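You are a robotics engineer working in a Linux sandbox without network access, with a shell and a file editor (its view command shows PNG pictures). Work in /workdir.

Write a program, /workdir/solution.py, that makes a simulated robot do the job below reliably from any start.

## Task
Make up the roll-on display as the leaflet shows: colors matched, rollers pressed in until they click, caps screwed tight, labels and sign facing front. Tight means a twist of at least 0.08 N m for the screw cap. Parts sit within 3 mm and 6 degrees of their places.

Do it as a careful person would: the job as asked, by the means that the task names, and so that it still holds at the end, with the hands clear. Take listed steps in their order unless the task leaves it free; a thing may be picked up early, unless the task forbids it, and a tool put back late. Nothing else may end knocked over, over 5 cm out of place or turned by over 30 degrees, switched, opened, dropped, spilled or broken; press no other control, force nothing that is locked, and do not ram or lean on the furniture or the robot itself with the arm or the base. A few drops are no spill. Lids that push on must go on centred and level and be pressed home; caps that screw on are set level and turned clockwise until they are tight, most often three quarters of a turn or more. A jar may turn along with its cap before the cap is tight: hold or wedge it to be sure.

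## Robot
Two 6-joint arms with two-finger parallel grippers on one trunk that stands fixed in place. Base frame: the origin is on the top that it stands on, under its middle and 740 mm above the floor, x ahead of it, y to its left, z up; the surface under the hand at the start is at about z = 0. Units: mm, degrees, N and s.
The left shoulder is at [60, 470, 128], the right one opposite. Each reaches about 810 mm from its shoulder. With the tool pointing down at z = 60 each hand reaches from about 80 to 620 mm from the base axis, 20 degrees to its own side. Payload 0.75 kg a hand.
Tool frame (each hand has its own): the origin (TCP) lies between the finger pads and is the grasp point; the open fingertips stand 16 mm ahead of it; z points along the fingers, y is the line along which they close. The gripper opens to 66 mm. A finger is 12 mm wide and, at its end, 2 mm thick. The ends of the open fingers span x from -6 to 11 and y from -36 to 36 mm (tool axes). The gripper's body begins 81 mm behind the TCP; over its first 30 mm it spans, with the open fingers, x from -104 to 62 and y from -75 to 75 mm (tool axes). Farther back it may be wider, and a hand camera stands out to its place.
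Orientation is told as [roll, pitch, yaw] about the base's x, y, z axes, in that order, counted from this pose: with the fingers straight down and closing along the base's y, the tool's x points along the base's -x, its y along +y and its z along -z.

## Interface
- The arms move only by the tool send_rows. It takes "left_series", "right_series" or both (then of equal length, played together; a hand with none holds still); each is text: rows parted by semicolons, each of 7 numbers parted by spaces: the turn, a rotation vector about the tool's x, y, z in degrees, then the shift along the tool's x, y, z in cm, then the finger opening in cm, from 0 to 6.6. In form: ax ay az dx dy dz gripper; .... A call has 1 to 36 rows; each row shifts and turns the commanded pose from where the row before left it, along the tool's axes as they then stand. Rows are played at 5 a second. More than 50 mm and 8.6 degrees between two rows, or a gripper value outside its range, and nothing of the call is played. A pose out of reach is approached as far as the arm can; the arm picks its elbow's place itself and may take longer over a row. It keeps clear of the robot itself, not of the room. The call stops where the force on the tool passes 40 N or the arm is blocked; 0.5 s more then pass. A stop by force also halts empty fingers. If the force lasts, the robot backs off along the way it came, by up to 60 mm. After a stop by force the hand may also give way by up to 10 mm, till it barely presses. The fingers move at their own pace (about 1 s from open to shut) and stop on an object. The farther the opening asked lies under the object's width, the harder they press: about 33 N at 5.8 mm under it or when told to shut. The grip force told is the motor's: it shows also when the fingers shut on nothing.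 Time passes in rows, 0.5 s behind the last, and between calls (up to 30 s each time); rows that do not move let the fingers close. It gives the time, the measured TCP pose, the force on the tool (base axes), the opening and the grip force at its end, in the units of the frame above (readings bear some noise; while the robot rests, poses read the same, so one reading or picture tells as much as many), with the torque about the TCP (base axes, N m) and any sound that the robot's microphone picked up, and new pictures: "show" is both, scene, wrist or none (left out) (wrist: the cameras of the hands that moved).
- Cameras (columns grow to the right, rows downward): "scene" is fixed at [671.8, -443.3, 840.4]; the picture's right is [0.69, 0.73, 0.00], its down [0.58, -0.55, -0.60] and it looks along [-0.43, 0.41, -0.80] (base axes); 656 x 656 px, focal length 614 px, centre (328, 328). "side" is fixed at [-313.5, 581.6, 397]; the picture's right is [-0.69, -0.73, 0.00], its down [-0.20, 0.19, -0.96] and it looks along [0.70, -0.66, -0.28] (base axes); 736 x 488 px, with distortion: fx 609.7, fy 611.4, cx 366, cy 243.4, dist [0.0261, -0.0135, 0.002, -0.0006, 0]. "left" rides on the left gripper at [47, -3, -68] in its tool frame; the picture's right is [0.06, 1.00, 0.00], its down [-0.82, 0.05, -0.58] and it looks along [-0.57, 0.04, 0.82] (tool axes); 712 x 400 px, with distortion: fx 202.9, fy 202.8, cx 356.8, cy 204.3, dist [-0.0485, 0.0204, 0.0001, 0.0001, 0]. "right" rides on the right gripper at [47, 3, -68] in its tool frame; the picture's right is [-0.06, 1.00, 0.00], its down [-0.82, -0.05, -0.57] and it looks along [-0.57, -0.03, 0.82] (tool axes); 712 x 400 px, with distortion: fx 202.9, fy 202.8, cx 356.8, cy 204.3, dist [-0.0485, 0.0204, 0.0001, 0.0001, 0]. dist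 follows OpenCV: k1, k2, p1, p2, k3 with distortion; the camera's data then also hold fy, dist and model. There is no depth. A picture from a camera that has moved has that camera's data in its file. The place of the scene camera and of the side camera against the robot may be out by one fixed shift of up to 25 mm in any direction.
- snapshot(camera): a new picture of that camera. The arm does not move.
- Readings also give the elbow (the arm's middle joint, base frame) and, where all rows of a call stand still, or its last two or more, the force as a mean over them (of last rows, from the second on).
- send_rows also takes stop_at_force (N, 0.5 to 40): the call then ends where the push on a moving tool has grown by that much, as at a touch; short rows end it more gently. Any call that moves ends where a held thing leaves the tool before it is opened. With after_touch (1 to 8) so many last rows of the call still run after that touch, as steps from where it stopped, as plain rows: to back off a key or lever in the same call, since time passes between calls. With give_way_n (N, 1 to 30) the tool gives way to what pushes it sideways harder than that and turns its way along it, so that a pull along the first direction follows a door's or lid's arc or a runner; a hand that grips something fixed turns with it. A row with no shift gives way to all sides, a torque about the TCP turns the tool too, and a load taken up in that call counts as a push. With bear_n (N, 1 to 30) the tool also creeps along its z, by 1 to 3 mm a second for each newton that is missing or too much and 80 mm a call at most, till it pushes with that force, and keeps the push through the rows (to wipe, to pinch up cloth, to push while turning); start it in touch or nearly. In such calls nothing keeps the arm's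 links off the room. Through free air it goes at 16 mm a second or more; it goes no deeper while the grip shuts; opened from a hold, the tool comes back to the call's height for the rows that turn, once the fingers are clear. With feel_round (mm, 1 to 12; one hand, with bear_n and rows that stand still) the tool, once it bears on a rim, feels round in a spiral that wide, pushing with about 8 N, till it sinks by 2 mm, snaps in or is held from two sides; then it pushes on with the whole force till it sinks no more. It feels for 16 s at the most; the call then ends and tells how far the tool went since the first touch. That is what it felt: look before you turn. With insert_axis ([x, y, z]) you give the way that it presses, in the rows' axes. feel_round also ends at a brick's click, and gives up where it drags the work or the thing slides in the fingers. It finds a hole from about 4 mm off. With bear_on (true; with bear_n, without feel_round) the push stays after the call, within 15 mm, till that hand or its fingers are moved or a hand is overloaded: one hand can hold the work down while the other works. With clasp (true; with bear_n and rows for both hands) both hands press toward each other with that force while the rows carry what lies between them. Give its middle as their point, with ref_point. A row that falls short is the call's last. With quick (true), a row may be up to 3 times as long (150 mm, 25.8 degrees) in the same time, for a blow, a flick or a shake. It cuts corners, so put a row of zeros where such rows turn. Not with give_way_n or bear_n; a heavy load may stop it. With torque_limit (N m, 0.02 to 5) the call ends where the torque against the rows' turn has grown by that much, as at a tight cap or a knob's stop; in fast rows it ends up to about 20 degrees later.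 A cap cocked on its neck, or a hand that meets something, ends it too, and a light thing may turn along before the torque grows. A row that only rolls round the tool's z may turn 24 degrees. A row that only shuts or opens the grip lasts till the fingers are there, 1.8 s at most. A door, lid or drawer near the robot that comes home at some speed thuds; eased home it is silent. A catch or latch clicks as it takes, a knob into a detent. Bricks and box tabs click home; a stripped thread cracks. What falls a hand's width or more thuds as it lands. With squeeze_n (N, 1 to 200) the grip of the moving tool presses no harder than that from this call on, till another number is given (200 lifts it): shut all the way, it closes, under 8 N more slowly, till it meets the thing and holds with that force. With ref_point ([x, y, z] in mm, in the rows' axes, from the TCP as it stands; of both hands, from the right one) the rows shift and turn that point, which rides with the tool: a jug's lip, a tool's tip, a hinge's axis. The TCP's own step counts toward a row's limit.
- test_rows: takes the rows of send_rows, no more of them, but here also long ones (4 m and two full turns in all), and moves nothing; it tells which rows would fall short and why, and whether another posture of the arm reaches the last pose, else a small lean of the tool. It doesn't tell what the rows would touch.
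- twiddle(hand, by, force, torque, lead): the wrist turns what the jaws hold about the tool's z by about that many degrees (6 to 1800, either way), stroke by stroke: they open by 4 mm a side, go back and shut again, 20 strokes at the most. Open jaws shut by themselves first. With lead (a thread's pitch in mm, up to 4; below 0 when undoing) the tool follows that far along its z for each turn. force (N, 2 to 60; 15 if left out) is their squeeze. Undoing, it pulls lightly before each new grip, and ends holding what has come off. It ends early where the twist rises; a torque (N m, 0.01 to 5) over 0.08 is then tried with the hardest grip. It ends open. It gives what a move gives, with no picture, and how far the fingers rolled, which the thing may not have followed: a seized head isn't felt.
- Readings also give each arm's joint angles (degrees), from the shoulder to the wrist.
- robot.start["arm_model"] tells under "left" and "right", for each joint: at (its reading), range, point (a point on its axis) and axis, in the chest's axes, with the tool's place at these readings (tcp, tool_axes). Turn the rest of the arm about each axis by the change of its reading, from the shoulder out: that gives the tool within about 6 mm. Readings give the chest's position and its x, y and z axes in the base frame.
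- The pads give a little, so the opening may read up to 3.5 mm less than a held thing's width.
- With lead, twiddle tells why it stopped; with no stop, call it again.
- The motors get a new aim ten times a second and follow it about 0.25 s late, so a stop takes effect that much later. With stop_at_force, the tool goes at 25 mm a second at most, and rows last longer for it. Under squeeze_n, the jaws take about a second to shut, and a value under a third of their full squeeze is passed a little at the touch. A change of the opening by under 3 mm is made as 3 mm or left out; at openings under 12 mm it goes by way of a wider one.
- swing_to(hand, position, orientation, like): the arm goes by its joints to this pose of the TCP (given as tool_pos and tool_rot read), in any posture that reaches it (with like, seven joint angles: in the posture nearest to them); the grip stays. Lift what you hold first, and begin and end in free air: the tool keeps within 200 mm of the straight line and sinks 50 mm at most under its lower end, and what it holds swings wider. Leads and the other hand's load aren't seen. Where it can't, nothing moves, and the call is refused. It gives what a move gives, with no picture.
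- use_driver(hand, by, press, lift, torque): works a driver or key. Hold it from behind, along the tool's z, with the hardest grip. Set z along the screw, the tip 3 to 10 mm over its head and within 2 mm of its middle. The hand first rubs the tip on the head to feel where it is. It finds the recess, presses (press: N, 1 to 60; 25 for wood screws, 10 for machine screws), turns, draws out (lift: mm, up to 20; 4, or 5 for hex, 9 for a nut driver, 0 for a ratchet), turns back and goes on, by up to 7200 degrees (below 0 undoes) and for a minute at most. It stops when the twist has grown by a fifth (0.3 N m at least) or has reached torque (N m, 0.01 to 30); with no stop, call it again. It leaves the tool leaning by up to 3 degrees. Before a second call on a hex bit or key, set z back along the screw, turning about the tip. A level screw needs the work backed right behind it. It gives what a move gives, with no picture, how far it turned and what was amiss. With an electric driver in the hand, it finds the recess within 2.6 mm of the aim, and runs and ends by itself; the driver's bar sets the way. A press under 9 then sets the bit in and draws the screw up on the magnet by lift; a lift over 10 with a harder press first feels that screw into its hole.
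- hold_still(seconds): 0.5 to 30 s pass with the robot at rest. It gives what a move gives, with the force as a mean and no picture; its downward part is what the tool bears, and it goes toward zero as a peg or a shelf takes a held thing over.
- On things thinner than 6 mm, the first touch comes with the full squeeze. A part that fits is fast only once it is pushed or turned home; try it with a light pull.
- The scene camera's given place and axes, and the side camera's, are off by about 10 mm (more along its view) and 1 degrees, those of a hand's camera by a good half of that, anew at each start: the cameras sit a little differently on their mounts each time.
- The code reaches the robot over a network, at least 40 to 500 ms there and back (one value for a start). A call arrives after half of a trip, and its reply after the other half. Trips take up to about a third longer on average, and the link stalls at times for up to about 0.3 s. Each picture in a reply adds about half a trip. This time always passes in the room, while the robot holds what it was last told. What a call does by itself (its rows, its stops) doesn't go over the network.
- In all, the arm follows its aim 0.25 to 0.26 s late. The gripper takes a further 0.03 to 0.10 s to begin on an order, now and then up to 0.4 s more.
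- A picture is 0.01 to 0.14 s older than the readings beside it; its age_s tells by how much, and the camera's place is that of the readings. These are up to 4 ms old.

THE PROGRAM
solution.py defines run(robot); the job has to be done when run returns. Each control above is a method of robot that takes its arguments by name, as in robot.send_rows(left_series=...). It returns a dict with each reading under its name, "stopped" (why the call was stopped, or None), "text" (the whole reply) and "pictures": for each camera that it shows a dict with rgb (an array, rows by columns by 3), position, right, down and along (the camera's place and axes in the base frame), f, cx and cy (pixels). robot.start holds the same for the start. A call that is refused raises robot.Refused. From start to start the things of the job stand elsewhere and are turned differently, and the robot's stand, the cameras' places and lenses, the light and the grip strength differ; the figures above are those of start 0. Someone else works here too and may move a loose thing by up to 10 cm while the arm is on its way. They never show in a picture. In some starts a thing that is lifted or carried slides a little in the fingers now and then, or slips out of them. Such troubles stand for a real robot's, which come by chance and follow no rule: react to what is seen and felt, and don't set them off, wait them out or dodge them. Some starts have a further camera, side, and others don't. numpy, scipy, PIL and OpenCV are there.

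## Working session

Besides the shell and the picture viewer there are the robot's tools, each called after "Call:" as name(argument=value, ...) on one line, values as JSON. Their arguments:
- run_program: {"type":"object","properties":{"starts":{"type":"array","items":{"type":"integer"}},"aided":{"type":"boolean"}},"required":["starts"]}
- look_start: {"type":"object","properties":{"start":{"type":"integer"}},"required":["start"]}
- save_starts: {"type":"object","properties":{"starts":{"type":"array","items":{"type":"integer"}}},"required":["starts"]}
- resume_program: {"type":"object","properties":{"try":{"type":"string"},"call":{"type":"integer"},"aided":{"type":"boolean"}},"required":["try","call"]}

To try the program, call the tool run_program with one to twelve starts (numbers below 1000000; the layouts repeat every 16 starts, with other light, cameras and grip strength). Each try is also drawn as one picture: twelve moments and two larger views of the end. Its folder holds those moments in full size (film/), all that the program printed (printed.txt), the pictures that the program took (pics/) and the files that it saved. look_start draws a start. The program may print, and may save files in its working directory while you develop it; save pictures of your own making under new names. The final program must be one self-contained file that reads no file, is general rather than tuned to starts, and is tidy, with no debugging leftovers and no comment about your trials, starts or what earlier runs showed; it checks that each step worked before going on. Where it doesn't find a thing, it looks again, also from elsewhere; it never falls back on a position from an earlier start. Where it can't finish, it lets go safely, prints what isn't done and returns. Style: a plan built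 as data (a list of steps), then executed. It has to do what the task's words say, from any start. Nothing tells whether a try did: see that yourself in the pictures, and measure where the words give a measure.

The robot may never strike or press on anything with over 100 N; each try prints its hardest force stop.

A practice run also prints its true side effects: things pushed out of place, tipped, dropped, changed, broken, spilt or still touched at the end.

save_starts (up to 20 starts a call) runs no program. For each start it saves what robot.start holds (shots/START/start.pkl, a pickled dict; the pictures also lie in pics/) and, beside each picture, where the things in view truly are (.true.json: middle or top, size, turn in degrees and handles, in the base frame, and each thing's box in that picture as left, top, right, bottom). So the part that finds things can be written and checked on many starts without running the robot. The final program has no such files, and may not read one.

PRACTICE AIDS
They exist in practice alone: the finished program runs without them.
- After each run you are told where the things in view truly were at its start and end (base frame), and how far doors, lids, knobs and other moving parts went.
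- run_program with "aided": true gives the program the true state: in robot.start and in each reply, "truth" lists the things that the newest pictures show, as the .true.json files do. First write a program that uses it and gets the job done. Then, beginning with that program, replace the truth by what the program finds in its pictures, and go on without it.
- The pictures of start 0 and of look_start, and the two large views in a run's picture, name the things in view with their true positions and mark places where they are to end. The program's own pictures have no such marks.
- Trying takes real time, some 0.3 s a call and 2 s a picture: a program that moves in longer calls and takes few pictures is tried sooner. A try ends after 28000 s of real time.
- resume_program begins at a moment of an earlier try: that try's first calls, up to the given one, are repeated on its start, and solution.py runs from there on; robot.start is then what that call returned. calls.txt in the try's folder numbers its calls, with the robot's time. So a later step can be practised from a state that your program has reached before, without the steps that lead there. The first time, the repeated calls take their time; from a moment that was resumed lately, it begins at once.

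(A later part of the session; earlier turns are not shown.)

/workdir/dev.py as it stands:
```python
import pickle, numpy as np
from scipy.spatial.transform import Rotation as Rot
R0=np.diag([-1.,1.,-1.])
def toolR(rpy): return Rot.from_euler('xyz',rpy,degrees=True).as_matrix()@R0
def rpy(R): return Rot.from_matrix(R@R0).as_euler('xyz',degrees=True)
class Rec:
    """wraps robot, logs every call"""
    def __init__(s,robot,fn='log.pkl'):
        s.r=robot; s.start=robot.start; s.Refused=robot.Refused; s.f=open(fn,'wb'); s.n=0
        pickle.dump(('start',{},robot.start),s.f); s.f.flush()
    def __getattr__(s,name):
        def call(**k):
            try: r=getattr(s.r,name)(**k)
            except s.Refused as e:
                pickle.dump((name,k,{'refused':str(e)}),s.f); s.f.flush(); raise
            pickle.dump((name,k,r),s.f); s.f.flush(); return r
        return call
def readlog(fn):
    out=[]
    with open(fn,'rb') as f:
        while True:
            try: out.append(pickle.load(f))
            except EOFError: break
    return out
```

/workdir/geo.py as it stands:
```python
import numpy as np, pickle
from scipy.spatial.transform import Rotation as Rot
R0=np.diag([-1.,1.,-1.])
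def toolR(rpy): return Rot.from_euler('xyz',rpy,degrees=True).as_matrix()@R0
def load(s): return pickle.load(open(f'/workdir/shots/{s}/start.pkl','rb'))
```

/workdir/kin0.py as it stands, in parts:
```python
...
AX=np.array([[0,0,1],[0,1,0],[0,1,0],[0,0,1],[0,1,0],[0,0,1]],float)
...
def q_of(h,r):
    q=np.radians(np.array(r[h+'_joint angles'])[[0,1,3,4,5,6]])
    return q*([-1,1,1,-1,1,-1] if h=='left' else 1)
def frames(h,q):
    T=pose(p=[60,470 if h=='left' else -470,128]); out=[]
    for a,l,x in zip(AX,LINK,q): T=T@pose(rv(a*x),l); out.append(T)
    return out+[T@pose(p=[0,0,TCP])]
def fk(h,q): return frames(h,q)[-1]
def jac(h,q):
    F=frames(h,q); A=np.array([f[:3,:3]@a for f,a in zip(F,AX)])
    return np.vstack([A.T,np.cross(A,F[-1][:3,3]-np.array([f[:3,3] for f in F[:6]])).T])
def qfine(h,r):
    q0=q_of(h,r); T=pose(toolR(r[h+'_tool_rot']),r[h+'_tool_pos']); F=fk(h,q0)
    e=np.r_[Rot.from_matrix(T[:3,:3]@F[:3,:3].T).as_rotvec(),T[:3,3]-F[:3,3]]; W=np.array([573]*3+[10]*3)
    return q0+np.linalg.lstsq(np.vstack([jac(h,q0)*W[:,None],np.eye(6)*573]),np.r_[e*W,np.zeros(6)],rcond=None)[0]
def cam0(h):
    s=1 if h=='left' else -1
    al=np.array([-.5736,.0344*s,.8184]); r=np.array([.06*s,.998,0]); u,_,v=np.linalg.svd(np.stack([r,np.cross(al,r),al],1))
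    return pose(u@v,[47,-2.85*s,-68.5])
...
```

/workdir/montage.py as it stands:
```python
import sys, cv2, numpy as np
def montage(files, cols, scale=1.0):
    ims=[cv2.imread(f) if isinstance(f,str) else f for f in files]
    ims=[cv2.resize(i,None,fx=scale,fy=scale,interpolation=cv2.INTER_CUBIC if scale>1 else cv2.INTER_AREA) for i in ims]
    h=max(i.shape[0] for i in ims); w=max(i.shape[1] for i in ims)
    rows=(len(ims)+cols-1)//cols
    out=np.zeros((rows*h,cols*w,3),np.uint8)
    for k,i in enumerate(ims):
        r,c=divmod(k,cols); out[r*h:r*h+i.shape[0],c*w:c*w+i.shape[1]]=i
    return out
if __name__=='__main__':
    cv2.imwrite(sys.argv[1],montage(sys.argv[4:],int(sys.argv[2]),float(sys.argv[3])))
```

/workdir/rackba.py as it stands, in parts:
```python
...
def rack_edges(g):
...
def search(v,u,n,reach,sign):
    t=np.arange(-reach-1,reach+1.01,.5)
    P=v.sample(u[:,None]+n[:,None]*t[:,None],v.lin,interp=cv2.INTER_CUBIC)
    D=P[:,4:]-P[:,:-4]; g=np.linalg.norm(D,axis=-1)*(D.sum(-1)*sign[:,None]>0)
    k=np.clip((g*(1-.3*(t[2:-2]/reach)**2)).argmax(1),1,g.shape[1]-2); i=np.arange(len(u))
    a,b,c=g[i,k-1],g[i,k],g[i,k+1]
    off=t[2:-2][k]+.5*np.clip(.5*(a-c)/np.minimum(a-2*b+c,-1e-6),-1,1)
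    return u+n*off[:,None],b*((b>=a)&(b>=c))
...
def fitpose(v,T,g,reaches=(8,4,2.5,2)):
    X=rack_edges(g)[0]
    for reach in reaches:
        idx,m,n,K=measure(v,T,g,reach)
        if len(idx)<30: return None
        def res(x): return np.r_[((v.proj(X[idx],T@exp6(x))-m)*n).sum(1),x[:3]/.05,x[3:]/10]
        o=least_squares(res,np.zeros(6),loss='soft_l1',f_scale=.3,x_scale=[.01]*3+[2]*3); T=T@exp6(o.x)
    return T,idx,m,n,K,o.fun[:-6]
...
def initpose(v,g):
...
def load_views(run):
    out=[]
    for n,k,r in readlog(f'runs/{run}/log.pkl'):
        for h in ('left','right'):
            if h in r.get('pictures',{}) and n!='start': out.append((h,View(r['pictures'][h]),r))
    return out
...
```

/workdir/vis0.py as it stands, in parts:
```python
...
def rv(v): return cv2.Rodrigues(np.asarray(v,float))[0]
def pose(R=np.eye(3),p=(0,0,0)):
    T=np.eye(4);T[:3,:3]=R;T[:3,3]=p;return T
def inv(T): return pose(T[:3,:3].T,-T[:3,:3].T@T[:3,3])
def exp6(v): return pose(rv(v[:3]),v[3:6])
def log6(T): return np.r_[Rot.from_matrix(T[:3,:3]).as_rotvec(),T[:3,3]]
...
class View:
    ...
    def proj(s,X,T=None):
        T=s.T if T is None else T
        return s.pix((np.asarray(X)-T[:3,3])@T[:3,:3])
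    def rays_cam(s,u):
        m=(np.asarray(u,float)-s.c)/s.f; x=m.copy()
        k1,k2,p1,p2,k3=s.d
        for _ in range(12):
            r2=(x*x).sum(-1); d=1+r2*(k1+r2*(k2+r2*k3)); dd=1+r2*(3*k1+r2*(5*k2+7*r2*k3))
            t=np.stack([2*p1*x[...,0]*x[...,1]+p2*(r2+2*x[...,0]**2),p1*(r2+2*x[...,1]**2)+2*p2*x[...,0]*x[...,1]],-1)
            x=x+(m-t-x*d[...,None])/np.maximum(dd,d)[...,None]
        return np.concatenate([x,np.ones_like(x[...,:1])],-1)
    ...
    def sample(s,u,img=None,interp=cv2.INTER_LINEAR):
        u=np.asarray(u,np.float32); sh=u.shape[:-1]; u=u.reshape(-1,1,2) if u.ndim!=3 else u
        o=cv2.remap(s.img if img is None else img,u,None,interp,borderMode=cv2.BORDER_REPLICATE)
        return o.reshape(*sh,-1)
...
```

View /workdir/start0/pics/000_scene.png

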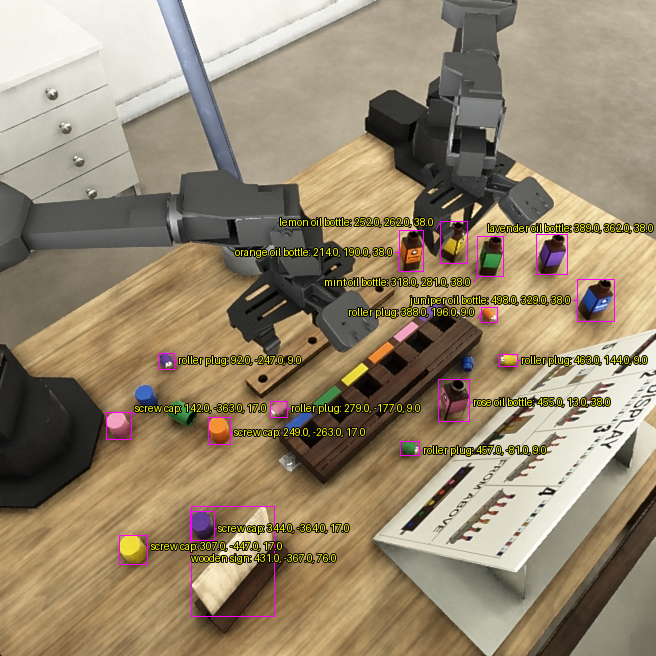

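View /workdir/start0/pics/000_side.png

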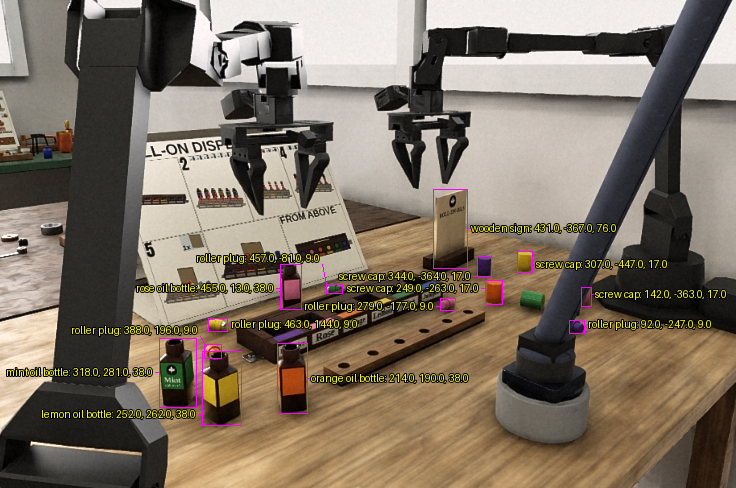

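```bash
cd /workdir; ls shots/0 shots/0/pics; cat shots/0/pics/*scene*.true.json | head -60; python3 - <<'E'
from rackba import *
V=load_views('006_start10')
print(len(V))
from montage import montage
ims=[v.rgb[...,::-1] for h,v,r in V if h=='left'][:6]
cv2.imwrite('v/m1.png',montage(ims,2,1))
E
```

```text
shots/0:
pics
start.pkl

shots/0/pics:
000_left.json
000_left.png
000_left.true.json
000_right.json
000_right.png
000_right.true.json
000_scene.json
000_scene.png
000_scene.true.json
000_side.json
000_side.png
000_side.true.json
{"time_s": 0.0, "things": [{"name": "lavender oil bottle", "centre": [389.0, 362.0, 38.0], "size": [30.0, 30.0, 76.0], "yaw": -126.0, "tilt": 0, "foot_top_z": [0.0, 76.0], "box": [536, 234, 567, 274]}, {"name": "rose oil bottle", "centre": [455.0, 13.0, 38.0], "size": [30.0, 30.0, 76.0], "yaw": -28.0, "tilt": 0, "foot_top_z": [0.0, 76.0], "box": [438, 379, 469, 421]}, {"name": "orange oil bottle", "centre": [214.0, 190.0, 38.0], "size": [30.0, 30.0, 76.0], "yaw": 60.0, "tilt": 0, "foot_top_z": [0.0, 76.0], "box": [399, 230, 423, 271]}, {"name": "lemon oil bottle", "centre": [252.0, 262.0, 38.0], "size": [30.0, 30.0, 76.0], "yaw": 94.0, "tilt": 0, "foot_top_z": [0.0, 76.0], "box": [440, 221, 467, 263]}, {"name": "mint oil bottle", "centre": [318.0, 281.0, 38.0], "size": [30.0, 30.0, 76.0], "yaw": -136.0, "tilt": 0, "foot_top_z": [0.0, 76.0], "box": [477, 236, 503, 276]}, {"name": "juniper oil bottle", "centre": [498.0, 329.0, 38.0], "size": [30.0, 30.0, 76.0], "yaw": 65.0, "tilt": 0, "foot_top_z": [0.0, 76.0], "box": [577, 279, 614, 321]}, {"name": "wooden sign", "centre": [431.0, -367.0, 76.0], "size": [110.0, 6.0, 140.0], "yaw": -83.0, "tilt": 0, "foot_top_z": [6.0, 146.0], "box": [191, 506, 274, 616]}, {"name": "roller plug", "centre": [92.0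, -247.0, 9.0], "size": [19.0, 19.0, 27.0], "yaw": 52.0, "tilt": 94, "foot_top_z": [-3.0, 21.0], "box": [159, 353, 174, 369]}, {"name": "screw cap", "centre": [344.0, -364.0, 17.0], "size": [27.0, 27.0, 34.0], "yaw": -128.0, "tilt": 0, "foot_top_z": [0.0, 34.0], "box": [190, 511, 214, 540]}, {"name": "roller plug", "centre": [279.0, -177.0, 9.0], "size": [19.0, 19.0, 27.0], "yaw": -29.0, "tilt": 94, "foot_top_z": [-3.0, 21.0], "box": [270, 401, 287, 417]}, {"name": "screw cap", "centre": [142.0, -363.0, 17.0], "size": [27.0, 27.0, 34.0], "yaw": -100.0, "tilt": 0, "foot_top_z": [0.0, 34.0], "box": [106, 412, 131, 439]}, {"name": "roller plug", "centre": [388.0, 196.0, 9.0], "size": [19.0, 19.0, 27.0], "yaw": -7.0, "tilt": 94, "foot_top_z": [-1.0, 20.0], "box": [481, 307, 497, 322]}, {"name": "screw cap", "centre": [249.0, -263.0, 17.0], "size": [27.0, 27.0, 34.0], "yaw": -86.0, "tilt": 0, "foot_top_z": [0.0, 34.0], "box": [208, 417, 230, 444]}, {"name": "roller plug", "centre": [463.0, 144.0, 9.0], "size": [19.0, 19.0, 27.0], "yaw": -138.0, "tilt": 94, "foot_top_z": [-1.0, 20.0], "box": [499, 354, 517, 366]}, {"name": "screw cap", "centre": [307.0, -447.0, 17.0], "size": [27.0, 27.0, 34.0], "yaw": -125.0, "tilt": 0, "foot_top_z": [0.0, 34.0], "box": [119, 535, 147, 564]}, {"name": "roller plug", "centre": [457.0, -81.0, 9.0], "size": [19.0, 19.0, 27.0], "yaw": 33.0, "tilt": 94, "foot_top_z": [-1.0, 20.0], "box": [400, 441, 419, 455]}]}53
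```

View /workdir/v/m1.png

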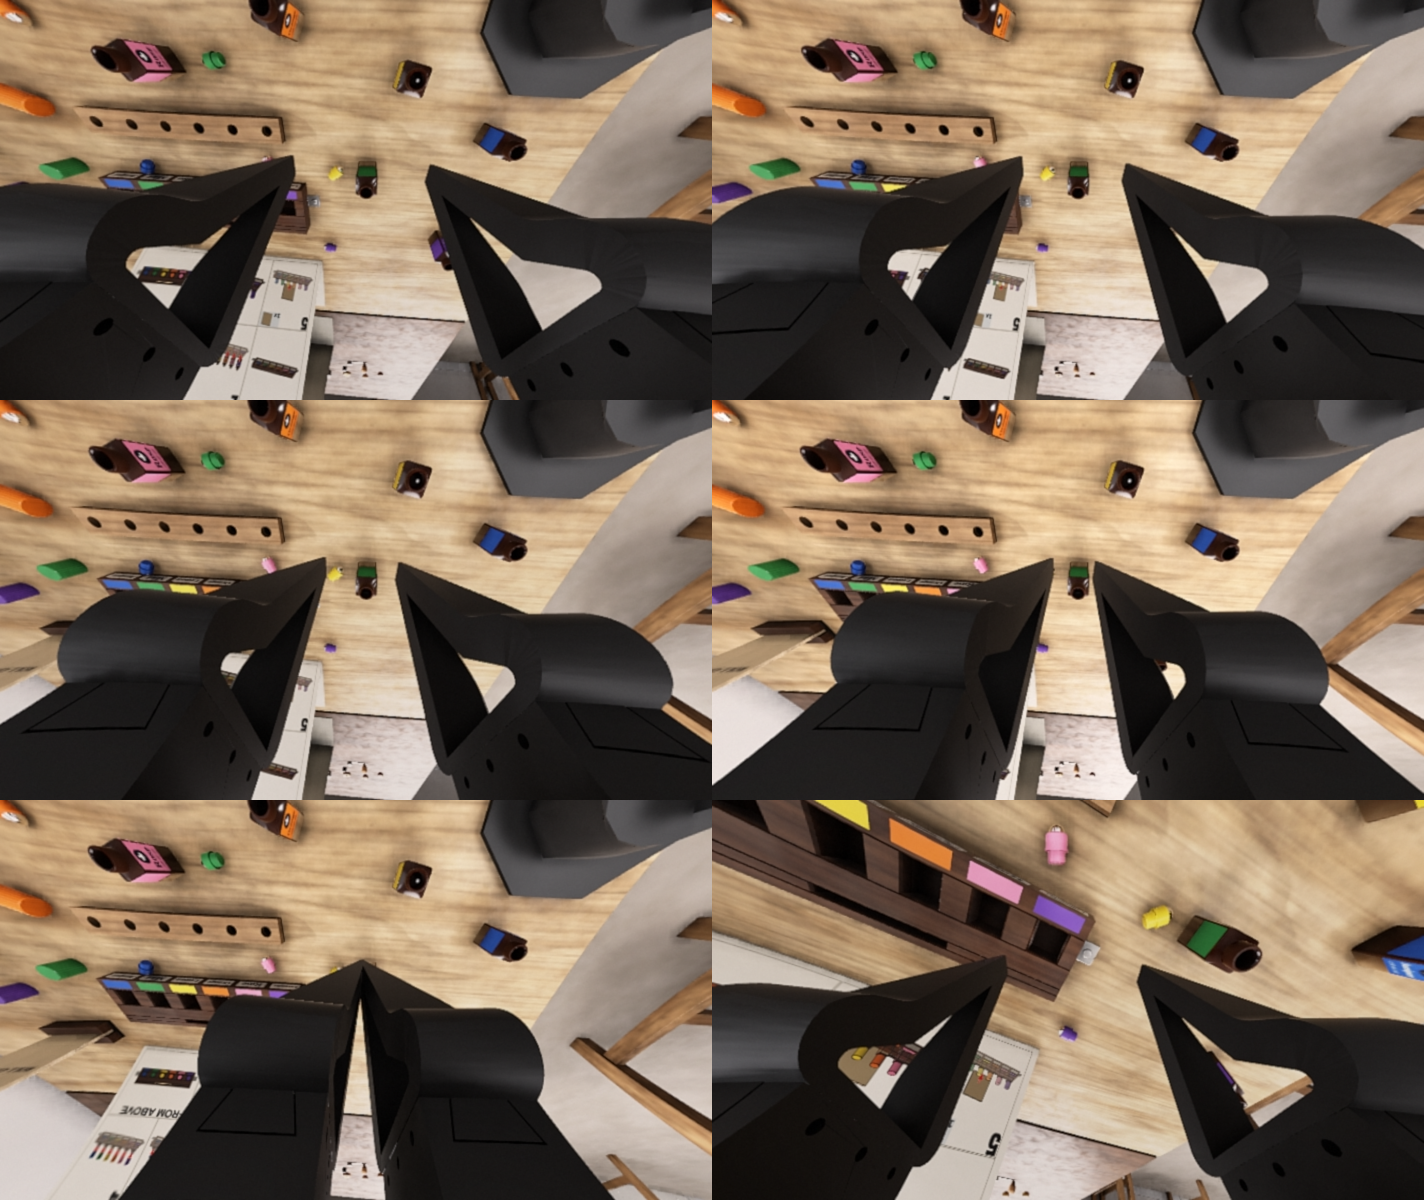

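```bash
cd /workdir; cat > k5.py <<'E'
from kin0 import *
from rackba import *
g=dict(G,pk=34.2,sl=114.2,l0=7.8,l1=23.7)
X0=rack_edges(g)[0]
cal=pickle.load(open('cal0.pkl','rb'))
data={}
for st,runs in {'0':['005_start0','006_start0'],'6':['006_start6'],'10':['006_start10']}.items():
    obs=[];views=[]
    for run in runs:
        for h,v,r in load_views(run):
            if run.startswith('006') and sum(x[0]==h for x in views)<9: views.append((h,v,r[h+'_opening']))
            o=initpose(v,g)
            f=o and fitpose(v,o[0],g)
            if not f or len(f[1])<120: continue
            T,idx,m,n,K,res=f
            fn=lambda T:((v.proj(X0[idx],T)-m)*n).sum(1)
            J=np.stack([(fn(T@exp6(e*1e-4))-fn(T))/1e-4 for e in np.eye(6)],1)
            C=np.linalg.inv(J.T@J)*.4**2+np.diag([np.radians(.05)**2]*3+[.15**2]*3)
            obs.append((h,qfine(h,r),T,np.linalg.cholesky(np.linalg.inv(C)).T))
    data[st]=obs,[(h,dict(rgb=v.rgb,f=v.f[0],fy=v.f[1],cx=v.c[0]+.5,cy=v.c[1]+.5,dist=v.d,right=v.T0[:3,0],down=v.T0[:3,1],along=v.T0[:3,2],position=v.T0[:3,3]),o) for h,v,o in views]
pickle.dump(data,open('k5.pkl','wb'))
v=View([x for x in data['10'][1] if x[0]=='left'][1][1]); C=cam0('left')@exp6(cal['10']['left'][:6])
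for u,x in (((309.5,157),6),((311,175),-6),((307,156.5),6),((200,188),14),((255,342),-10),((414,164),6),((410,181),-6)):
    d=C[:3,:3]@v.rays_cam(np.array(u,float)); o=C[:3,3]; print(u,o+d*(x-o[0])/d[0],o+d*(16-o[2])/d[2])
print([ (h,o) for h,c,o in data['10'][1]])
im=cv2.resize((255*(v.rgb[130:400,150:560,::-1]/255)**.6).astype(np.uint8),None,fx=3.5,fy=3.5,interpolation=cv2.INTER_CUBIC); cv2.imwrite('v/m1.png',im)
E
python3 k5.py
```

```text
(309.5, 157) [  6.    -26.22   21.359] [  8.308 -24.949  16.   ]
(311, 175) [ -6.    -27.043  24.648] [ -1.359 -24.989  16.   ]
(307, 156.5) [  6.    -27.592  21.845] [  8.505 -26.13   16.   ]
(200, 188) [ 14.    -49.893 -24.03 ] [-12.277 -86.327  16.   ]
(255, 342) [-10.    -25.894 -55.702] [-221.807 -108.911   16.   ]
(414, 164) [ 6.    26.603 19.27 ] [ 7.439 25.567 16.   ]
(410, 181) [-6.    27.824 23.336] [-2.01  25.505 16.   ]
[('left', 66.1), ('left', 49.9), ('left', 35.1), ('left', 20.0), ('left', 0.0), ('left', 66.1), ('left', 66.1), ('left', 66.1), ('left', 66.1), ('right', 66.1), ('right', 49.9), ('right', 35.1), ('right', 20.0), ('right', 0.0), ('right', 65.5), ('right', 65.5), ('right', 65.5), ('right', 65.5)]
```

View /workdir/v/m1.png

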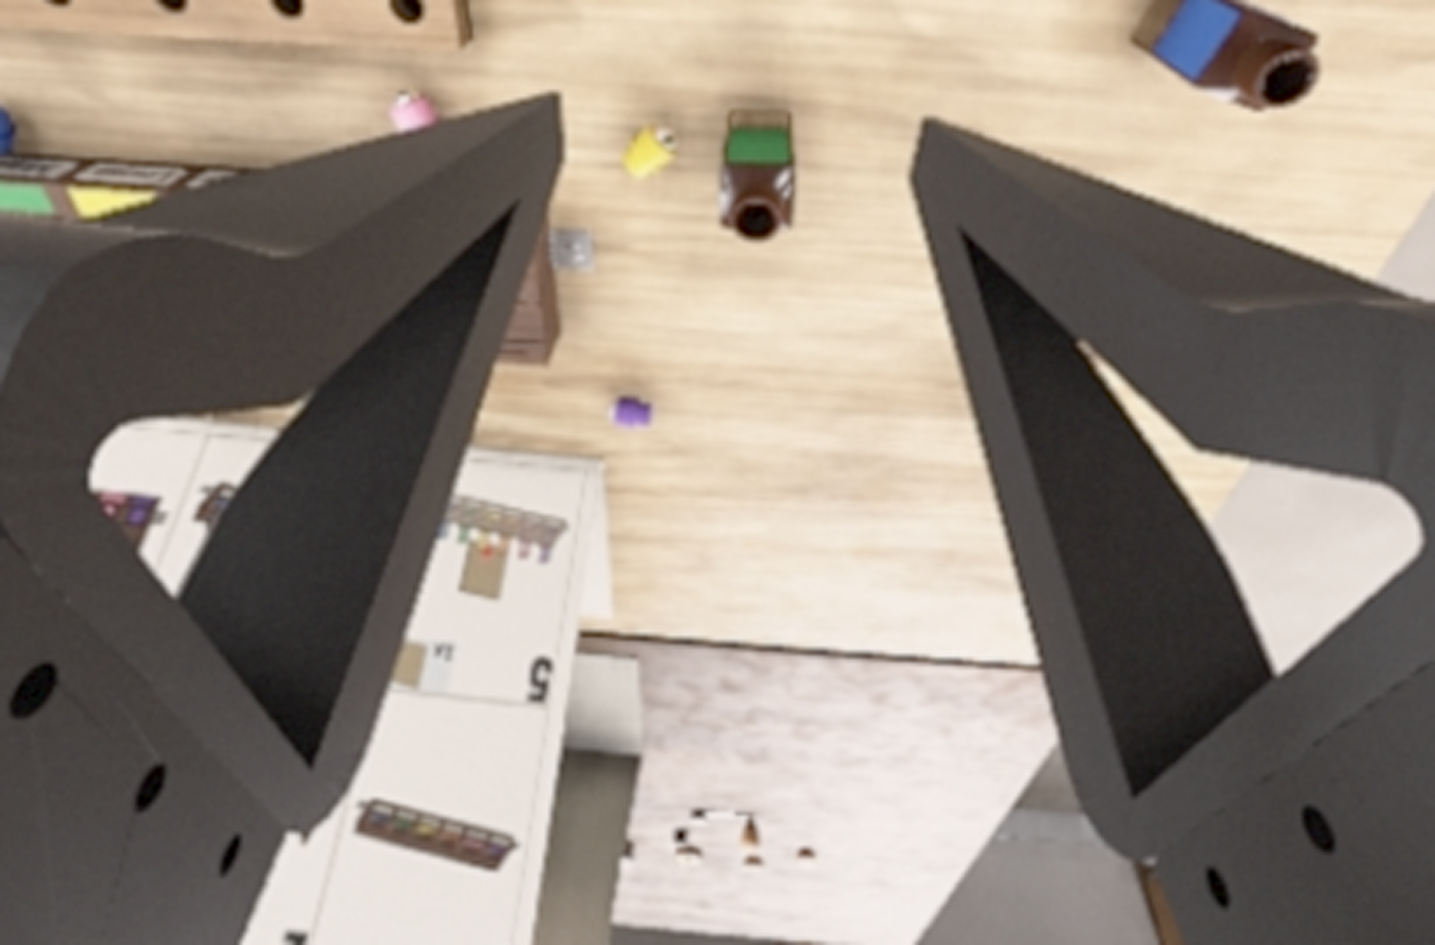

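```bash
cd /workdir; cat > k6.py <<'E'
from kin0 import *
from rackba import *
data=pickle.load(open('k5.pkl','rb')); cal=pickle.load(open('cal0.pkl','rb'))
L=np.array([[[8.5,1.2,15],[13,21,-18]],[[-1.7,0,13],[-9,1,-48]],[[7,0,16],[-.3,0,16]]],float)
OUT=np.array([[1,.3,1],[0,-1,0],[0,-1,1]],float); N=[14,14,5]
def pts(L,o):
    X=[];D=[];O=[];K=[]
    for s in(-1,1):
        for k,(a,b) in enumerate(L):
            t=np.linspace(0,1,N[k])[:,None]; P=(a+(b-a)*t+[0,o/2,0])*[1,s,1]; X.append(P); D+=[(b-a)*[1,s,1]/np.linalg.norm(b-a)]*N[k]; O+=[OUT[k]*[1,s,1]]*N[k]; K+=[k]*N[k]
    return np.vstack(X),np.array(D),np.array(O),np.array(K)
def meas(v,C,L,o,reach):
    X,D,O,K=pts(L,o); u=v.proj(X,C); t=v.proj(X+D,C)-u; n=np.stack([-t[:,1],t[:,0]],1); n/=np.linalg.norm(n,axis=1,keepdims=True)
    n*=np.sign(((v.proj(X+O,C)-u)*n).sum(1))[:,None]
    m,s=search(v,u,n,reach,np.ones(len(u)))
    ci=v.sample(m-n*2.5);co=v.sample(m+n*2.5)
    ok=(ci.max(1)<75)&(np.ptp(ci,axis=1)<22)&(co.max(1)>130)&(s>15)
    return np.flatnonzero(ok),m[ok],n[ok]
A=[]
for st in data:
    obs,views=data[st]
    for h in('left','right'):
        A.append(dict(st=st,h=h,obs=[o for o in obs if o[0]==h],views=[(View(c),o) for hh,c,o in views if hh==h and o>10],p=cal[st][h].copy()))
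Fs={st:np.array([cal[st]['F'][0,3],cal[st]['F'][1,3],np.arctan2(cal[st]['F'][1,0],cal[st]['F'][0,0])]) for st in data}
free=np.ones((3,2,3),bool); free[:2,:,2]=False; free[2,:,0]=False
for it,reach in enumerate((9,6,4,2,2)):
    for a in A: a['m']=[meas(v,cam0(a['h'])@exp6(a['p'][:6]),L,o,reach) for v,o in a['views']]
    def unpack(x):
        l=L.copy(); l[free]=x[:12]; return l,dict(zip(data,x[12:21].reshape(3,3))),x[21:].reshape(6,12)
    def res(x,split=False):
        l,F,P=unpack(x); o=[];f=[]
        for a,p in zip(A,P):
            h=a['h']; C=cam0(h)@exp6(p[:6]); xx=F[a['st']]; Fm=pose(rv([0,0,xx[2]]),[xx[0],xx[1],0])
            for _,q,T,W in a['obs']: o.append(W@log6(inv(Fm@T)@fk(h,q+p[6:])@C))
            o.append(p/([.02]*3+[6]*3+[.03]*6))
            for (v,op),(i,m,n) in zip(a['views'],a['m']): f.append(((v.proj(pts(l,op)[0][i],C)-m)*n).sum(1)/.4)
        if split: return np.concatenate(o),f
        return np.concatenate(o+f+[(l-L)[free]/20])
    o=least_squares(res,np.r_[L[free],np.ravel(list(Fs.values())),np.ravel([a['p'] for a in A])],loss='soft_l1',f_scale=1.,x_scale='jac',max_nfev=12)
    L,Fs,P=unpack(o.x)
    for a,p in zip(A,P): a['p']=p
    r,f=res(o.x,True); print(it,np.sqrt((r**2).mean()),np.median(abs(np.concatenate(f)))*.4,len(np.concatenate(f))); print(L.reshape(3,6))
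sd=np.sqrt(np.diag(np.linalg.inv(o.jac.T@o.jac))); print(sd[:12])
for a in A: p=a['p']; print(a['st'],a['h'],np.degrees(p[:3]),p[3:6],np.degrees(p[6:]))
print([round(float(np.median(abs(x)))*.4,2) for x in f])
pickle.dump((L,Fs,{(a['st'],a['h']):a['p'] for a in A}),open('cal1.pkl','wb'))
E
time python3 k6.py
```

```text
0 1.0575255358974844 0.17284014150212546 1911
[[  8.977   1.895  15.     14.495  19.84  -18.   ]
 [ -3.347   0.576  13.    -21.893   5.496 -48.   ]
 [  7.     -0.13   16.319  -0.3    -0.145  16.382]]
1 1.0633033297732697 0.10805898166651594 1990
[[  8.584   2.878  15.     15.451  16.786 -18.   ]
 [ -2.813   0.181  13.    -24.74    6.384 -48.   ]
 [  7.     -0.097  16.603  -0.3    -0.117  16.666]]
2 1.0641791020281097 0.100837573845374 2003
[[  8.62    2.761  15.     15.373  17.002 -18.   ]
 [ -2.908   0.212  13.    -24.796   6.408 -48.   ]
 [  7.     -0.097  16.624  -0.3    -0.121  16.636]]
3 1.0620937346894366 0.09580963316084223 1929
[[  8.626   2.728  15.     15.371  16.99  -18.   ]
 [ -2.892   0.208  13.    -24.794   6.413 -48.   ]
 [  7.     -0.097  16.62   -0.3    -0.122  16.63 ]]
4 1.0618584384985852 0.09702647944578771 1926
[[  8.628   2.711  15.     15.379  16.971 -18.   ]
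 [ -2.903   0.217  13.    -24.798   6.411 -48.   ]
 [  7.     -0.092  16.647  -0.3    -0.121  16.638]]
[0.096 0.223 0.09  0.205 0.134 0.054 0.124 0.046 0.064 0.215 0.069 0.226]
0 left [-0.364  0.002  0.141] [ 0.357 -0.981 -0.074] [-0.191 -0.012  0.296  1.087 -0.727  0.916]
0 right [-0.218 -0.189 -0.126] [ 2.091 -1.183  3.476] [-0.182 -0.097  0.19   0.911 -1.257  1.744]
6 left [-0.286  0.176  0.214] [ 3.489 -2.928 -8.474] [ 2.614 -0.388  0.3   -5.859  0.512 -0.081]
6 right [ 0.112  0.067 -0.081] [-0.961 -0.535 -6.17 ] [ 0.243  0.033  0.225 -0.58  -1.03   3.542]
10 left [-0.653 -0.381 -0.49 ] [-1.404  3.249 -5.946] [ 0.731 -0.139 -0.117 -3.248 -1.565  2.364]
10 right [-0.33   0.068  0.302] [ 0.237 -5.224  3.779] [ 0.053 -0.033  0.191 -1.79  -0.099  0.131]
[0.06, 0.13, 0.11, 0.09, 0.08, 0.12, 0.08, 0.09, 0.09, 0.11, 0.18, 0.13, 0.08, 0.1, 0.08, 0.06, 0.08, 0.1, 0.1, 0.13, 0.07, 0.09, 0.11, 0.1, 0.08, 0.06, 0.1, 0.13, 0.1, 0.11, 0.08, 0.08, 0.08, 0.14, 0.08, 0.12, 0.06, 0.06, 0.08, 0.1, 0.11, 0.1, 0.19, 0.12, 0.12, 0.1, 0.12, 0.1]
real	1m7.586s
user	1m10.379s
sys	0m0.352s
```

```bash
cd /workdir; ls runs; python3 - <<'E'
from kin0 import *
from geo import load
import pickle,glob
np.set_printoptions(precision=2,suppress=True,linewidth=200)
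for s in list(range(0,32,3))+[1000]:
    r=load(s); print(s,r['chest position'],[ (fk(h,q_of(h,r))[:3,3]-r[h+'_tool_pos']) for h in('left','right')],r['left_tool_pos'],r['right_tool_pos'])
for f in sorted(glob.glob('runs/*/fr.pkl')):
    d=pickle.load(open(f,'rb')); print(f,len(d),set(x[1] for x in d))
from dev import readlog
L=readlog('runs/006_start6/log.pkl')
for n,k,r in L[1:4]+L[12:15]: print(n,k,r.get('text','')[:700],'\n')
E
```

```text
002_start9
004_start0
005_start0
006_start0
006_start10
006_start6
007_start0
007_start6
008_start0
0 [0.0, 0.0, 128.1] [array([ 0.49, -0.29, -0.18]), array([-0.32,  0.  , -0.18])] [336.2, 111.0, 219.3] [315.0, -162.7, 220.2]
3 [-0.1, -0.1, 128.0] [array([ 0.11,  0.51, -0.1 ]), array([ 0.  , -0.01, -0.29])] [396.3, 469.6, 260.4] [359.0, -444.7, 264.7]
6 [-0.3, 0.1, 128.0] [array([ 0.03, -0.13, -0.3 ]), array([ 0.15,  0.2 , -0.27])] [338.6, 103.8, 219.6] [365.0, -283.2, 221.1]
9 [-0.0, -0.1, 128.0] [array([-0.13,  0.02, -0.33]), array([ 0.01, -0.05, -0.14])] [340.1, 99.8, 218.8] [379.7, -246.9, 219.9]
12 [-0.0, 0.1, 128.1] [array([-0.18,  0.07, -0.31]), array([-0.54, -0.18, -0.15])] [321.6, 149.4, 220.4] [321.1, -149.8, 259.1]
15 [-0.1, 0.1, 128.0] [array([-0.41, -0.  ,  0.21]), array([-0.1 , -0.39, -0.06])] [290.3, 2.8, 218.5] [383.6, -321.5, 221.3]
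18 [-0.0, 0.1, 128.1] [array([ 0.38, -0.  ,  0.31]), array([-0.38,  0.37, -0.33])] [350.0, 55.3, 218.1] [295.8, -195.7, 265.8]
21 [0.0, 0.2, 128.1] [array([-0.03,  0.03,  0.3 ]), array([ 0.11,  0.13, -0.26])] [290.1, 2.4, 218.2] [290.3, -301.9, 338.4]
24 [-0.1, -0.1, 128.0] [array([0.14, 0.35, 0.08]), array([-0.19, -0.11,  0.07])] [346.3, 75.4, 218.1] [433.3, -319.9, 219.4]
27 [-0.0, 0.1, 128.1] [array([-0.04, -0.06, -0.22]), array([ 0.15, -0.39, -0.13])] [349.8, 59.3, 218.1] [318.0, -271.1, 284.6]
30 [-0.1, -0.0, 128.0] [array([-0.31, -0.01, -0.08]), array([-0.48,  0.02, -0.09])] [353.4, 32.2, 217.7] [302.8, -289.4, 307.5]
1000 [-0.2, 0.2, 127.8] [array([0.21, 0.29, 0.02]), array([-0.04,  0.42, -0.19])] [284.0, 59.5, 272.6] [388.1, -321.3, 255.3]
runs/007_start0/fr.pkl 384 {'hold', 'move'}
runs/007_start6/fr.pkl 384 {'hold', 'move'}
runs/008_start0/fr.pkl 50 {'move'}
swing_to {'hand': 'left', 'position': [280.0, 420.0, 300.0], 'orientation': [0.0, 0.0, 0.0]} time: 1.7
left_tool_pos: [285.0, 417.8, 295.9]
left_tool_rot: [0.1, 0.7, -0.1]
left_force: [2.4, -1.6, 2.0]
left_ft_torque: [0.0, -0.08, 0.01]
left_opening: 66.1
left_finger_force: 0.1
left_joint angles: [13.1, -22.3, 0.0, 99.3, 0.1, 103.8, 12.9]
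left_elbow: [3.0, 482.9, 427.9]
right_tool_pos: [365.0, -283.2, 221.1]
right_tool_rot: [-0.3, 0.4, 0.1]
right_force: [0.3, 0.7, 0.6]
right_ft_torque: [-0.01, 0.02, 0.01]
right_opening: 66.1
right_finger_force: 0.1
right_joint angles: [31.5, 0.1, 0.0, 91.3, 0.0, 89.2, 31.4]
right_elbow: [111.0, -439.0, 427.9]
chest position: [-0.3, 0.1, 128.0]
chest axes: [[1.0, 0.0001, 0.0], [-0.0001, 1.0, 0.0], [0.0, 0.0, 1.0]] 

send_rows {'left_series': '0 0 0 0 0 0 6.6;0 0 0 0 0 0 6.6;0 0 0 0 0 0 6.6'} time: 2.9
left_tool_pos: [284.2, 418.3, 295.3]
left_tool_rot: [0.1, 0.8, -0.1]
left_force: [2.9, -0.7, 1.3]
left_mean force: [2.68, -1.32, 1.8]
left_ft_torque: [-0.02, -0.08, 0.04]
left_opening: 66.1
left_finger_force: 0.0
left_joint angles: [12.9, -22.4, 0.0, 99.5, 0.1, 103.8, 12.8]
left_elbow: [2.0, 483.0, 428.0]
right_tool_pos: [364.9, -283.2, 221.0]
right_tool_rot: [-0.3, 0.4, 0.1]
right_force: [1.0, 0.9, 1.0]
right_mean force: [0.41, 0.18, 0.59]
right_ft_torque: [-0.05, 0.04, 0.04]
right_opening: 66.1
right_finger_force: 0.1
right_joint angles: [31.5, 0.1, 0.0, 91.3, 0.0, 89.2, 31.4]
right_elbow: [111.0, -439.0, 427.9]
left joints allow a turn about the tool's z of: [180.0, -160.0]
ches 

swing_to {'hand': 'right', 'position': [280.0, -420.0, 300.0], 'orientation': [0.0, 0.0, 0.0]} time: 4.2
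left_tool_pos: [284.0, 418.4, 295.2]
left_tool_rot: [0.2, 0.9, -0.1]
left_force: [2.7, -0.3, 2.1]
left_ft_torque: [0.01, -0.06, 0.02]
left_opening: 66.1
left_finger_force: 0.0
left_joint angles: [12.9, -22.4, 0.0, 99.6, 0.1, 103.8, 12.8]
left_elbow: [2.0, 483.0, 428.0]
right_tool_pos: [285.6, -417.8, 295.3]
right_tool_rot: [-0.3, 0.6, -0.2]
right_force: [1.7, 1.0, 2.8]
right_ft_torque: [0.0, -0.12, -0.03]
right_opening: 66.1
right_finger_force: 0.1
right_joint angles: [13.1, -22.3, 0.0, 99.4, -0.1, 103.6, 13.2]
right_elbow: [3.1, -483.0, 428.0]
chest position: [-0.3, 0.1, 128.0]
chest axes: [[1.0, -0.0001, 0.0], [0.0001, 1.0, 0.0], [0.0, 0.0, 1.0]] 

send_rows {'left_series': '0 0 0 0 0 0 5', 'show': 'wrist'} time: 14.2
left_tool_pos: [199.8, 250.8, 228.8]
left_tool_rot: [0.2, 0.1, -0.2]
left_force: [0.1, 1.3, 0.3]
left_mean force: [-0.08, 0.47, 0.37]
left_ft_torque: [0.02, 0.05, -0.06]
left_opening: 50.0
left_finger_force: 0.1
left_joint angles: [57.5, -18.6, 0.0, 109.1, 0.0, 89.7, 57.3]
left_elbow: [39.0, 503.0, 431.1]
right_tool_pos: [283.3, -419.4, 294.8]
right_tool_rot: [-0.3, 1.0, -0.3]
right_force: [1.1, 0.5, 0.0]
right_mean force: [1.62, 0.78, 0.72]
right_ft_torque: [0.01, -0.05, 0.02]
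right_opening: 66.1
right_finger_force: 0.1
right_joint angles: [12.9, -22.5, 0.0, 99.7, -0.1, 103.9, 13.1]
right_elbow: [2.0, -482.9, 428.1]
left joints allow a turn about the tool's z of: [230.0, -110.0]
 

swing_to {'hand': 'left', 'position': [200.0, 250.0, 230.0], 'orientation': [0.0, 0.0, 0.0]} time: 15.1
left_tool_pos: [199.8, 250.8, 228.7]
left_tool_rot: [0.2, 0.1, -0.2]
left_force: [-0.1, 0.4, -0.2]
left_ft_torque: [-0.02, 0.02, -0.02]
left_opening: 50.0
left_finger_force: 0.1
left_joint angles: [57.5, -18.6, 0.0, 109.1, 0.0, 89.7, 57.3]
left_elbow: [39.0, 503.0, 431.1]
right_tool_pos: [283.2, -419.5, 294.8]
right_tool_rot: [-0.3, 1.0, -0.3]
right_force: [1.5, 0.2, 0.9]
right_ft_torque: [0.03, -0.07, -0.01]
right_opening: 66.1
right_finger_force: 0.0
right_joint angles: [12.9, -22.5, 0.0, 99.7, -0.1, 103.9, 13.1]
right_elbow: [1.1, -483.2, 427.7]
chest position: [-0.3, 0.1, 128.0]
chest axes: [[1.0, 0.0, 0.0], [0.0, 1.0, 0.0], [0.0, 0.0, 1.0]] 

send_rows {'left_series': '0 0 0 0 0 0 3.5;0 0 0 0 0 0 3.5;0 0 0 0 0 0 3.5'} time: 16.5
left_tool_pos: [199.9, 250.5, 228.4]
left_tool_rot: [0.3, 0.2, -0.2]
left_force: [-0.7, 0.7, -0.1]
left_mean force: [-0.7, 1.07, -0.24]
left_ft_torque: [-0.05, -0.02, -0.01]
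left_opening: 35.0
left_finger_force: 0.1
left_joint angles: [57.5, -18.5, 0.0, 109.1, 0.0, 89.7, 57.3]
left_elbow: [38.9, 501.9, 431.0]
right_tool_pos: [283.1, -419.5, 294.8]
right_tool_rot: [-0.3, 1.0, -0.3]
right_force: [2.3, -0.1, 0.3]
right_mean force: [1.55, 0.52, 0.33]
right_ft_torque: [-0.01, -0.06, -0.04]
right_opening: 66.1
right_finger_force: 0.1
right_joint angles: [12.9, -22.6, 0.0, 99.8, -0.1, 103.9, 13.1]
right_elbow: [1.1, -483.2, 427.7]
left joints allow a turn about the tool's z of: [230.0, - 
```

```bash
cd /workdir; cat > k7.py <<'E'
from kin0 import *
import pickle,glob
np.set_printoptions(precision=3,suppress=True,linewidth=200)
for f in ['runs/007_start0/fr.pkl','runs/007_start6/fr.pkl']:
  for hh in('left','right'):
    d=[x for x in pickle.load(open(f,'rb')) if x[0]==hh]
    U=[];Tq=[];Gs=[];S=[];kind=[]
    for h,k,dq,qc,q,r in d:
        J=jac(h,q); F=np.array(r.get(h+'_mean force',r[h+'_force'])); tau=J[:3].T@np.array(r[h+'_ft_torque'])+J[3:].T@F/1000
        Fr=frames(h,q); A=np.array([x[:3,:3]@a for x,a in zip(Fr,AX)]); P=np.array([x[:3,3] for x in Fr])
        lever=lambda p:np.cross(p-P[:6],[0,0,-1])
        g=[(lever(P[2])*A).sum(1)*[1,1,0,0,0,0],(lever(P[4])*A).sum(1)*[1,1,1,1,0,0],(lever(P[5])*A).sum(1),(lever(P[5]+Fr[5][:3,0]*50)*A).sum(1)-(lever(P[5])*A).sum(1)]
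        U.append(np.degrees(qc-q));Tq.append(tau);Gs.append(np.array(g).T/300);S.append(np.sign(dq)*np.ones(6));kind.append(k=='move')
    U,Tq,Gs,S,kind=map(np.array,(U,Tq,Gs,S,kind))
    print(f,hh,len(d))
    for j in range(6):
        X=np.c_[U[:,j],Gs[:,j]]; c=np.linalg.lstsq(X,Tq[:,j],rcond=1e-3)[0]
        print(j,'K',c[0].round(3),'sag',-c[1:]/c[0],'res',(X@c-Tq[:,j]).std().round(3),'of',Tq[:,j].std().round(3))
E
python3 k7.py; python3 - <<'E'
import pickle,numpy as np
np.set_printoptions(precision=2,suppress=True,linewidth=200)
d=pickle.load(open('/workdir/runs/007_start0/fr.pkl','rb'))
for x in d[:26]: print(x[1],np.degrees(x[2]),np.degrees(x[3]-x[4]))
E
```

```text
runs/007_start0/fr.pkl left 192
0 K -0.58 sag [0. 0. 0. 0.] res 0.226 of 0.239
1 K -0.235 sag [ 0.044 -3.186  2.032 -0.099] res 0.343 of 0.396
2 K -1.289 sag [-0.     3.53  -3.795  2.781] res 0.493 of 0.734
3 K -0.07 sag [-0.    -0.    -5.736 -2.582] res 0.105 of 0.109
4 K 0.468 sag [ 0.    -0.     8.496 -4.04 ] res 0.42 of 0.438
5 K -0.022 sag [ 0.     0.     0.    -3.915] res 0.023 of 0.024
runs/007_start0/fr.pkl right 192
0 K 0.179 sag [-0. -0. -0. -0.] res 0.19 of 0.192
1 K -0.116 sag [  3.434 -25.255  21.974 -18.25 ] res 0.271 of 0.302
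2 K -1.376 sag [ 0.     1.689 -1.986  1.159] res 0.453 of 0.654
3 K -0.1 sag [ 0.     0.    -4.99   2.005] res 0.115 of 0.121
4 K 0.523 sag [-0.    -0.     1.346 -3.088] res 0.399 of 0.421
5 K -0.016 sag [0.    0.    0.    0.584] res 0.021 of 0.021
runs/007_start6/fr.pkl left 192
0 K -0.616 sag [0. 0. 0. 0.] res 0.203 of 0.23
1 K -0.188 sag [-1.196  8.247 -8.591  7.205] res 0.351 of 0.379
2 K -1.755 sag [-0.     4.152 -4.301  2.834] res 0.5 of 0.763
3 K -0.144 sag [ 0.    -0.    -3.367 -0.688] res 0.101 of 0.108
4 K 0.36 sag [-0.    -0.    13.247 -7.402] res 0.432 of 0.447
5 K -0.011 sag [ 0.     0.     0.    -0.174] res 0.021 of 0.021
runs/007_start6/fr.pkl right 192
0 K 0.283 sag [-0. -0. -0. -0.] res 0.21 of 0.215
1 K -0.158 sag [ 1.988 -9.189  7.002 -8.912] res 0.36 of 0.393
2 K -1.602 sag [-0.     1.18  -1.42   1.089] res 0.422 of 0.775
3 K -0.061 sag [ 0.    -0.    -7.523  3.311] res 0.13 of 0.135
4 K 0.556 sag [-0.    -0.     1.926 -3.735] res 0.437 of 0.467
5 K -0.021 sag [0.   0.   0.   0.42] res 0.024 of 0.024
move [2. 2. 2. 4. 4. 4.] [0.04 0.22 0.2  0.23 0.05 0.18]
hold [2. 2. 2. 4. 4. 4.] [ 0.05  0.09  0.14 -0.03 -0.09  0.19]
move [-4. -4. -4. -8. -8. -8.] [-0.44 -1.51 -0.67 -0.07 -0.75 -0.73]
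hold [-4. -4. -4. -8. -8. -8.] [-0.45 -1.49 -0.49  0.1  -0.68 -0.7 ]
move [0.2 0.2 0.2 0.4 0.4 0.4] [-0.01 -1.19 -0.28  0.08 -0.04 -0.12]
hold [0.2 0.2 0.2 0.4 0.4 0.4] [-0.   -1.17 -0.28  0.08 -0.05 -0.12]
move [0.4 0.4 0.4 0.8 0.8 0.8] [ 0.06 -0.73  0.05  0.29  0.19  0.01]
hold [0.4 0.4 0.4 0.8 0.8 0.8] [ 0.05 -0.72  0.01  0.29  0.15  0.01]
move [0.4 0.4 0.4 0.8 0.8 0.8] [-0.02 -0.35  0.09  0.21  0.3  -0.02]
hold [0.4 0.4 0.4 0.8 0.8 0.8] [-0.03 -0.34 -0.01  0.19  0.31  0.03]
move [0.4 0.4 0.4 0.8 0.8 0.8] [ 0.11  0.09 -0.06  0.21  0.17  0.21]
hold [0.4 0.4 0.4 0.8 0.8 0.8] [ 0.1   0.08 -0.15  0.2   0.16  0.21]
move [0.4 0.4 0.4 0.8 0.8 0.8] [-0.1   0.25  0.11  0.2   0.14  0.11]
hold [0.4 0.4 0.4 0.8 0.8 0.8] [-0.12  0.22  0.04  0.18  0.09  0.1 ]
move [0.4 0.4 0.4 0.8 0.8 0.8] [0.03 0.35 0.05 0.25 0.26 0.16]
hold [0.4 0.4 0.4 0.8 0.8 0.8] [ 0.04  0.3  -0.04  0.25  0.28  0.17]
move [0.4 0.4 0.4 0.8 0.8 0.8] [ 0.37  0.16 -0.03  0.1   0.24  0.52]
hold [0.4 0.4 0.4 0.8 0.8 0.8] [ 0.34  0.11 -0.07  0.11  0.17  0.51]
move [0.4 0.4 0.4 0.8 0.8 0.8] [ 0.26  0.41 -0.23  0.1   0.47  0.15]
hold [0.4 0.4 0.4 0.8 0.8 0.8] [ 0.2   0.27 -0.29  0.13  0.45  0.12]
move [1. 1. 1. 2. 2. 2.] [0.25 0.3  0.09 0.02 0.19 0.5 ]
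hold [1. 1. 1. 2. 2. 2.] [ 0.25  0.29 -0.07 -0.03  0.13  0.5 ]
move [-2. -2. -2. -4. -4. -4.] [-0.13 -1.46 -1.1  -0.21 -0.32 -0.28]
hold [-2. -2. -2. -4. -4. -4.] [-0.1  -1.39 -0.97  0.03 -0.21 -0.17]
move [ 2. -2.  2. -4. -4.  4.] [ 0.15 -1.24 -0.04 -0.32 -0.22  0.5 ]
hold [ 2. -2.  2. -4. -4.  4.] [ 0.1  -1.19 -0.13 -0.24 -0.18  0.52]
```

```bash
cd /workdir; cat > k7.py <<'E'
from kin0 import *
import pickle,glob
np.set_printoptions(precision=3,suppress=True,linewidth=200)
for f in ['runs/007_start0/fr.pkl','runs/007_start6/fr.pkl']:
  for hh in('left','right'):
    d=[x for x in pickle.load(open(f,'rb')) if x[0]==hh]
    U=[];Tq=[];Gs=[];S=[];kind=[];FF=[];JJ=[];qp=None;M=[]
    for h,k,dq,qc,q,r in d:
        J=jac(h,q); F=np.array(r.get(h+'_mean force',r[h+'_force'])); FF.append(F); JJ.append(J)
        Fr=frames(h,q); A=np.array([x[:3,:3]@a for x,a in zip(Fr,AX)]); P=np.array([x[:3,3] for x in Fr])
        lever=lambda p:np.cross(p-P[:6],[0,0,-1])
        g=.3*(lever(P[2])*A).sum(1)*[1,1,0,0,0,0]+.25*(lever(P[4])*A).sum(1)*[1,1,1,1,0,0]+.45*(lever(P[5])*A).sum(1)
        U.append(np.degrees(qc-q));Gs.append(g/300);S.append(np.degrees(dq)*np.ones(6));kind.append(k=='move'); M.append(np.degrees(q-qp) if qp is not None else np.zeros(6)); qp=q
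    U,Gs,S,kind,M=map(np.array,(U,Gs,S,kind,M))
    print(f,hh,len(d))
    for j in range(6):
        ok=kind&(abs(M[:,j])>.8)&(M[:,j]*S[:,j]>0); s=np.sign(M[ok,j]); g=Gs[ok,j]
        X=np.c_[np.ones(len(s)),g,s,s*abs(g)]; c=np.linalg.solve(X.T@X+np.diag([.01,.05,.01,.05]),X.T@U[ok,j])
        print(j,ok.sum(),'g range',g.min().round(2),g.max().round(2),c,'res',(X@c-U[ok,j]).std().round(3))
E
python3 k7.py
```

```text
runs/007_start0/fr.pkl left 192
0 29 g range 0.0 0.0 [-0.053  0.     0.226  0.   ] res 0.114
1 21 g range 0.54 1.42 [-0.012 -1.095  0.777  0.21 ] res 0.116
2 23 g range 0.63 0.72 [-0.208 -0.414  0.659 -0.242] res 0.219
3 52 g range -0.09 0.01 [ 0.035 -1.972  0.164  0.488] res 0.176
4 54 g range -0.03 0.06 [ 0.006 -0.301  0.198  0.325] res 0.199
5 52 g range 0.0 0.0 [-0.063  0.     0.254  0.   ] res 0.214
runs/007_start0/fr.pkl right 192
0 31 g range 0.0 0.0 [0.015 0.    0.188 0.   ] res 0.119
1 21 g range 0.55 1.42 [-0.137 -0.938  0.486  0.521] res 0.108
2 27 g range 0.59 0.71 [-0.673  0.496  0.882 -0.714] res 0.239
3 55 g range -0.01 0.09 [-0.063 -2.019  0.137  0.417] res 0.153
4 48 g range -0.06 0.01 [-0.012 -0.706  0.279 -0.102] res 0.201
5 57 g range 0.0 0.0 [0.061 0.    0.173 0.   ] res 0.167
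runs/007_start6/fr.pkl left 192
0 29 g range 0.0 0.0 [-0.019  0.     0.217  0.   ] res 0.134
1 19 g range 0.54 1.42 [-0.108 -0.986  0.368  0.68 ] res 0.162
2 24 g range 0.63 0.73 [-0.192 -0.281  0.382  0.087] res 0.17
3 55 g range -0.09 0.01 [-0.004 -1.971  0.141 -0.026] res 0.166
4 48 g range -0.03 0.06 [ 0.012 -0.398  0.286 -0.235] res 0.196
5 51 g range 0.0 0.0 [-0.052  0.     0.246  0.   ] res 0.21
runs/007_start6/fr.pkl right 192
0 30 g range 0.0 0.0 [-0.016  0.     0.225  0.   ] res 0.093
1 22 g range 0.55 1.42 [-0.35  -0.793  0.504  0.625] res 0.114
2 24 g range 0.61 0.71 [-0.658  0.501  0.886 -0.523] res 0.228
3 51 g range -0.01 0.09 [-0.087 -1.762  0.177  0.424] res 0.146
4 47 g range -0.06 0.01 [-0.032 -0.205  0.339 -0.15 ] res 0.201
5 52 g range 0.0 0.0 [-0.004  0.     0.231  0.   ] res 0.183
```

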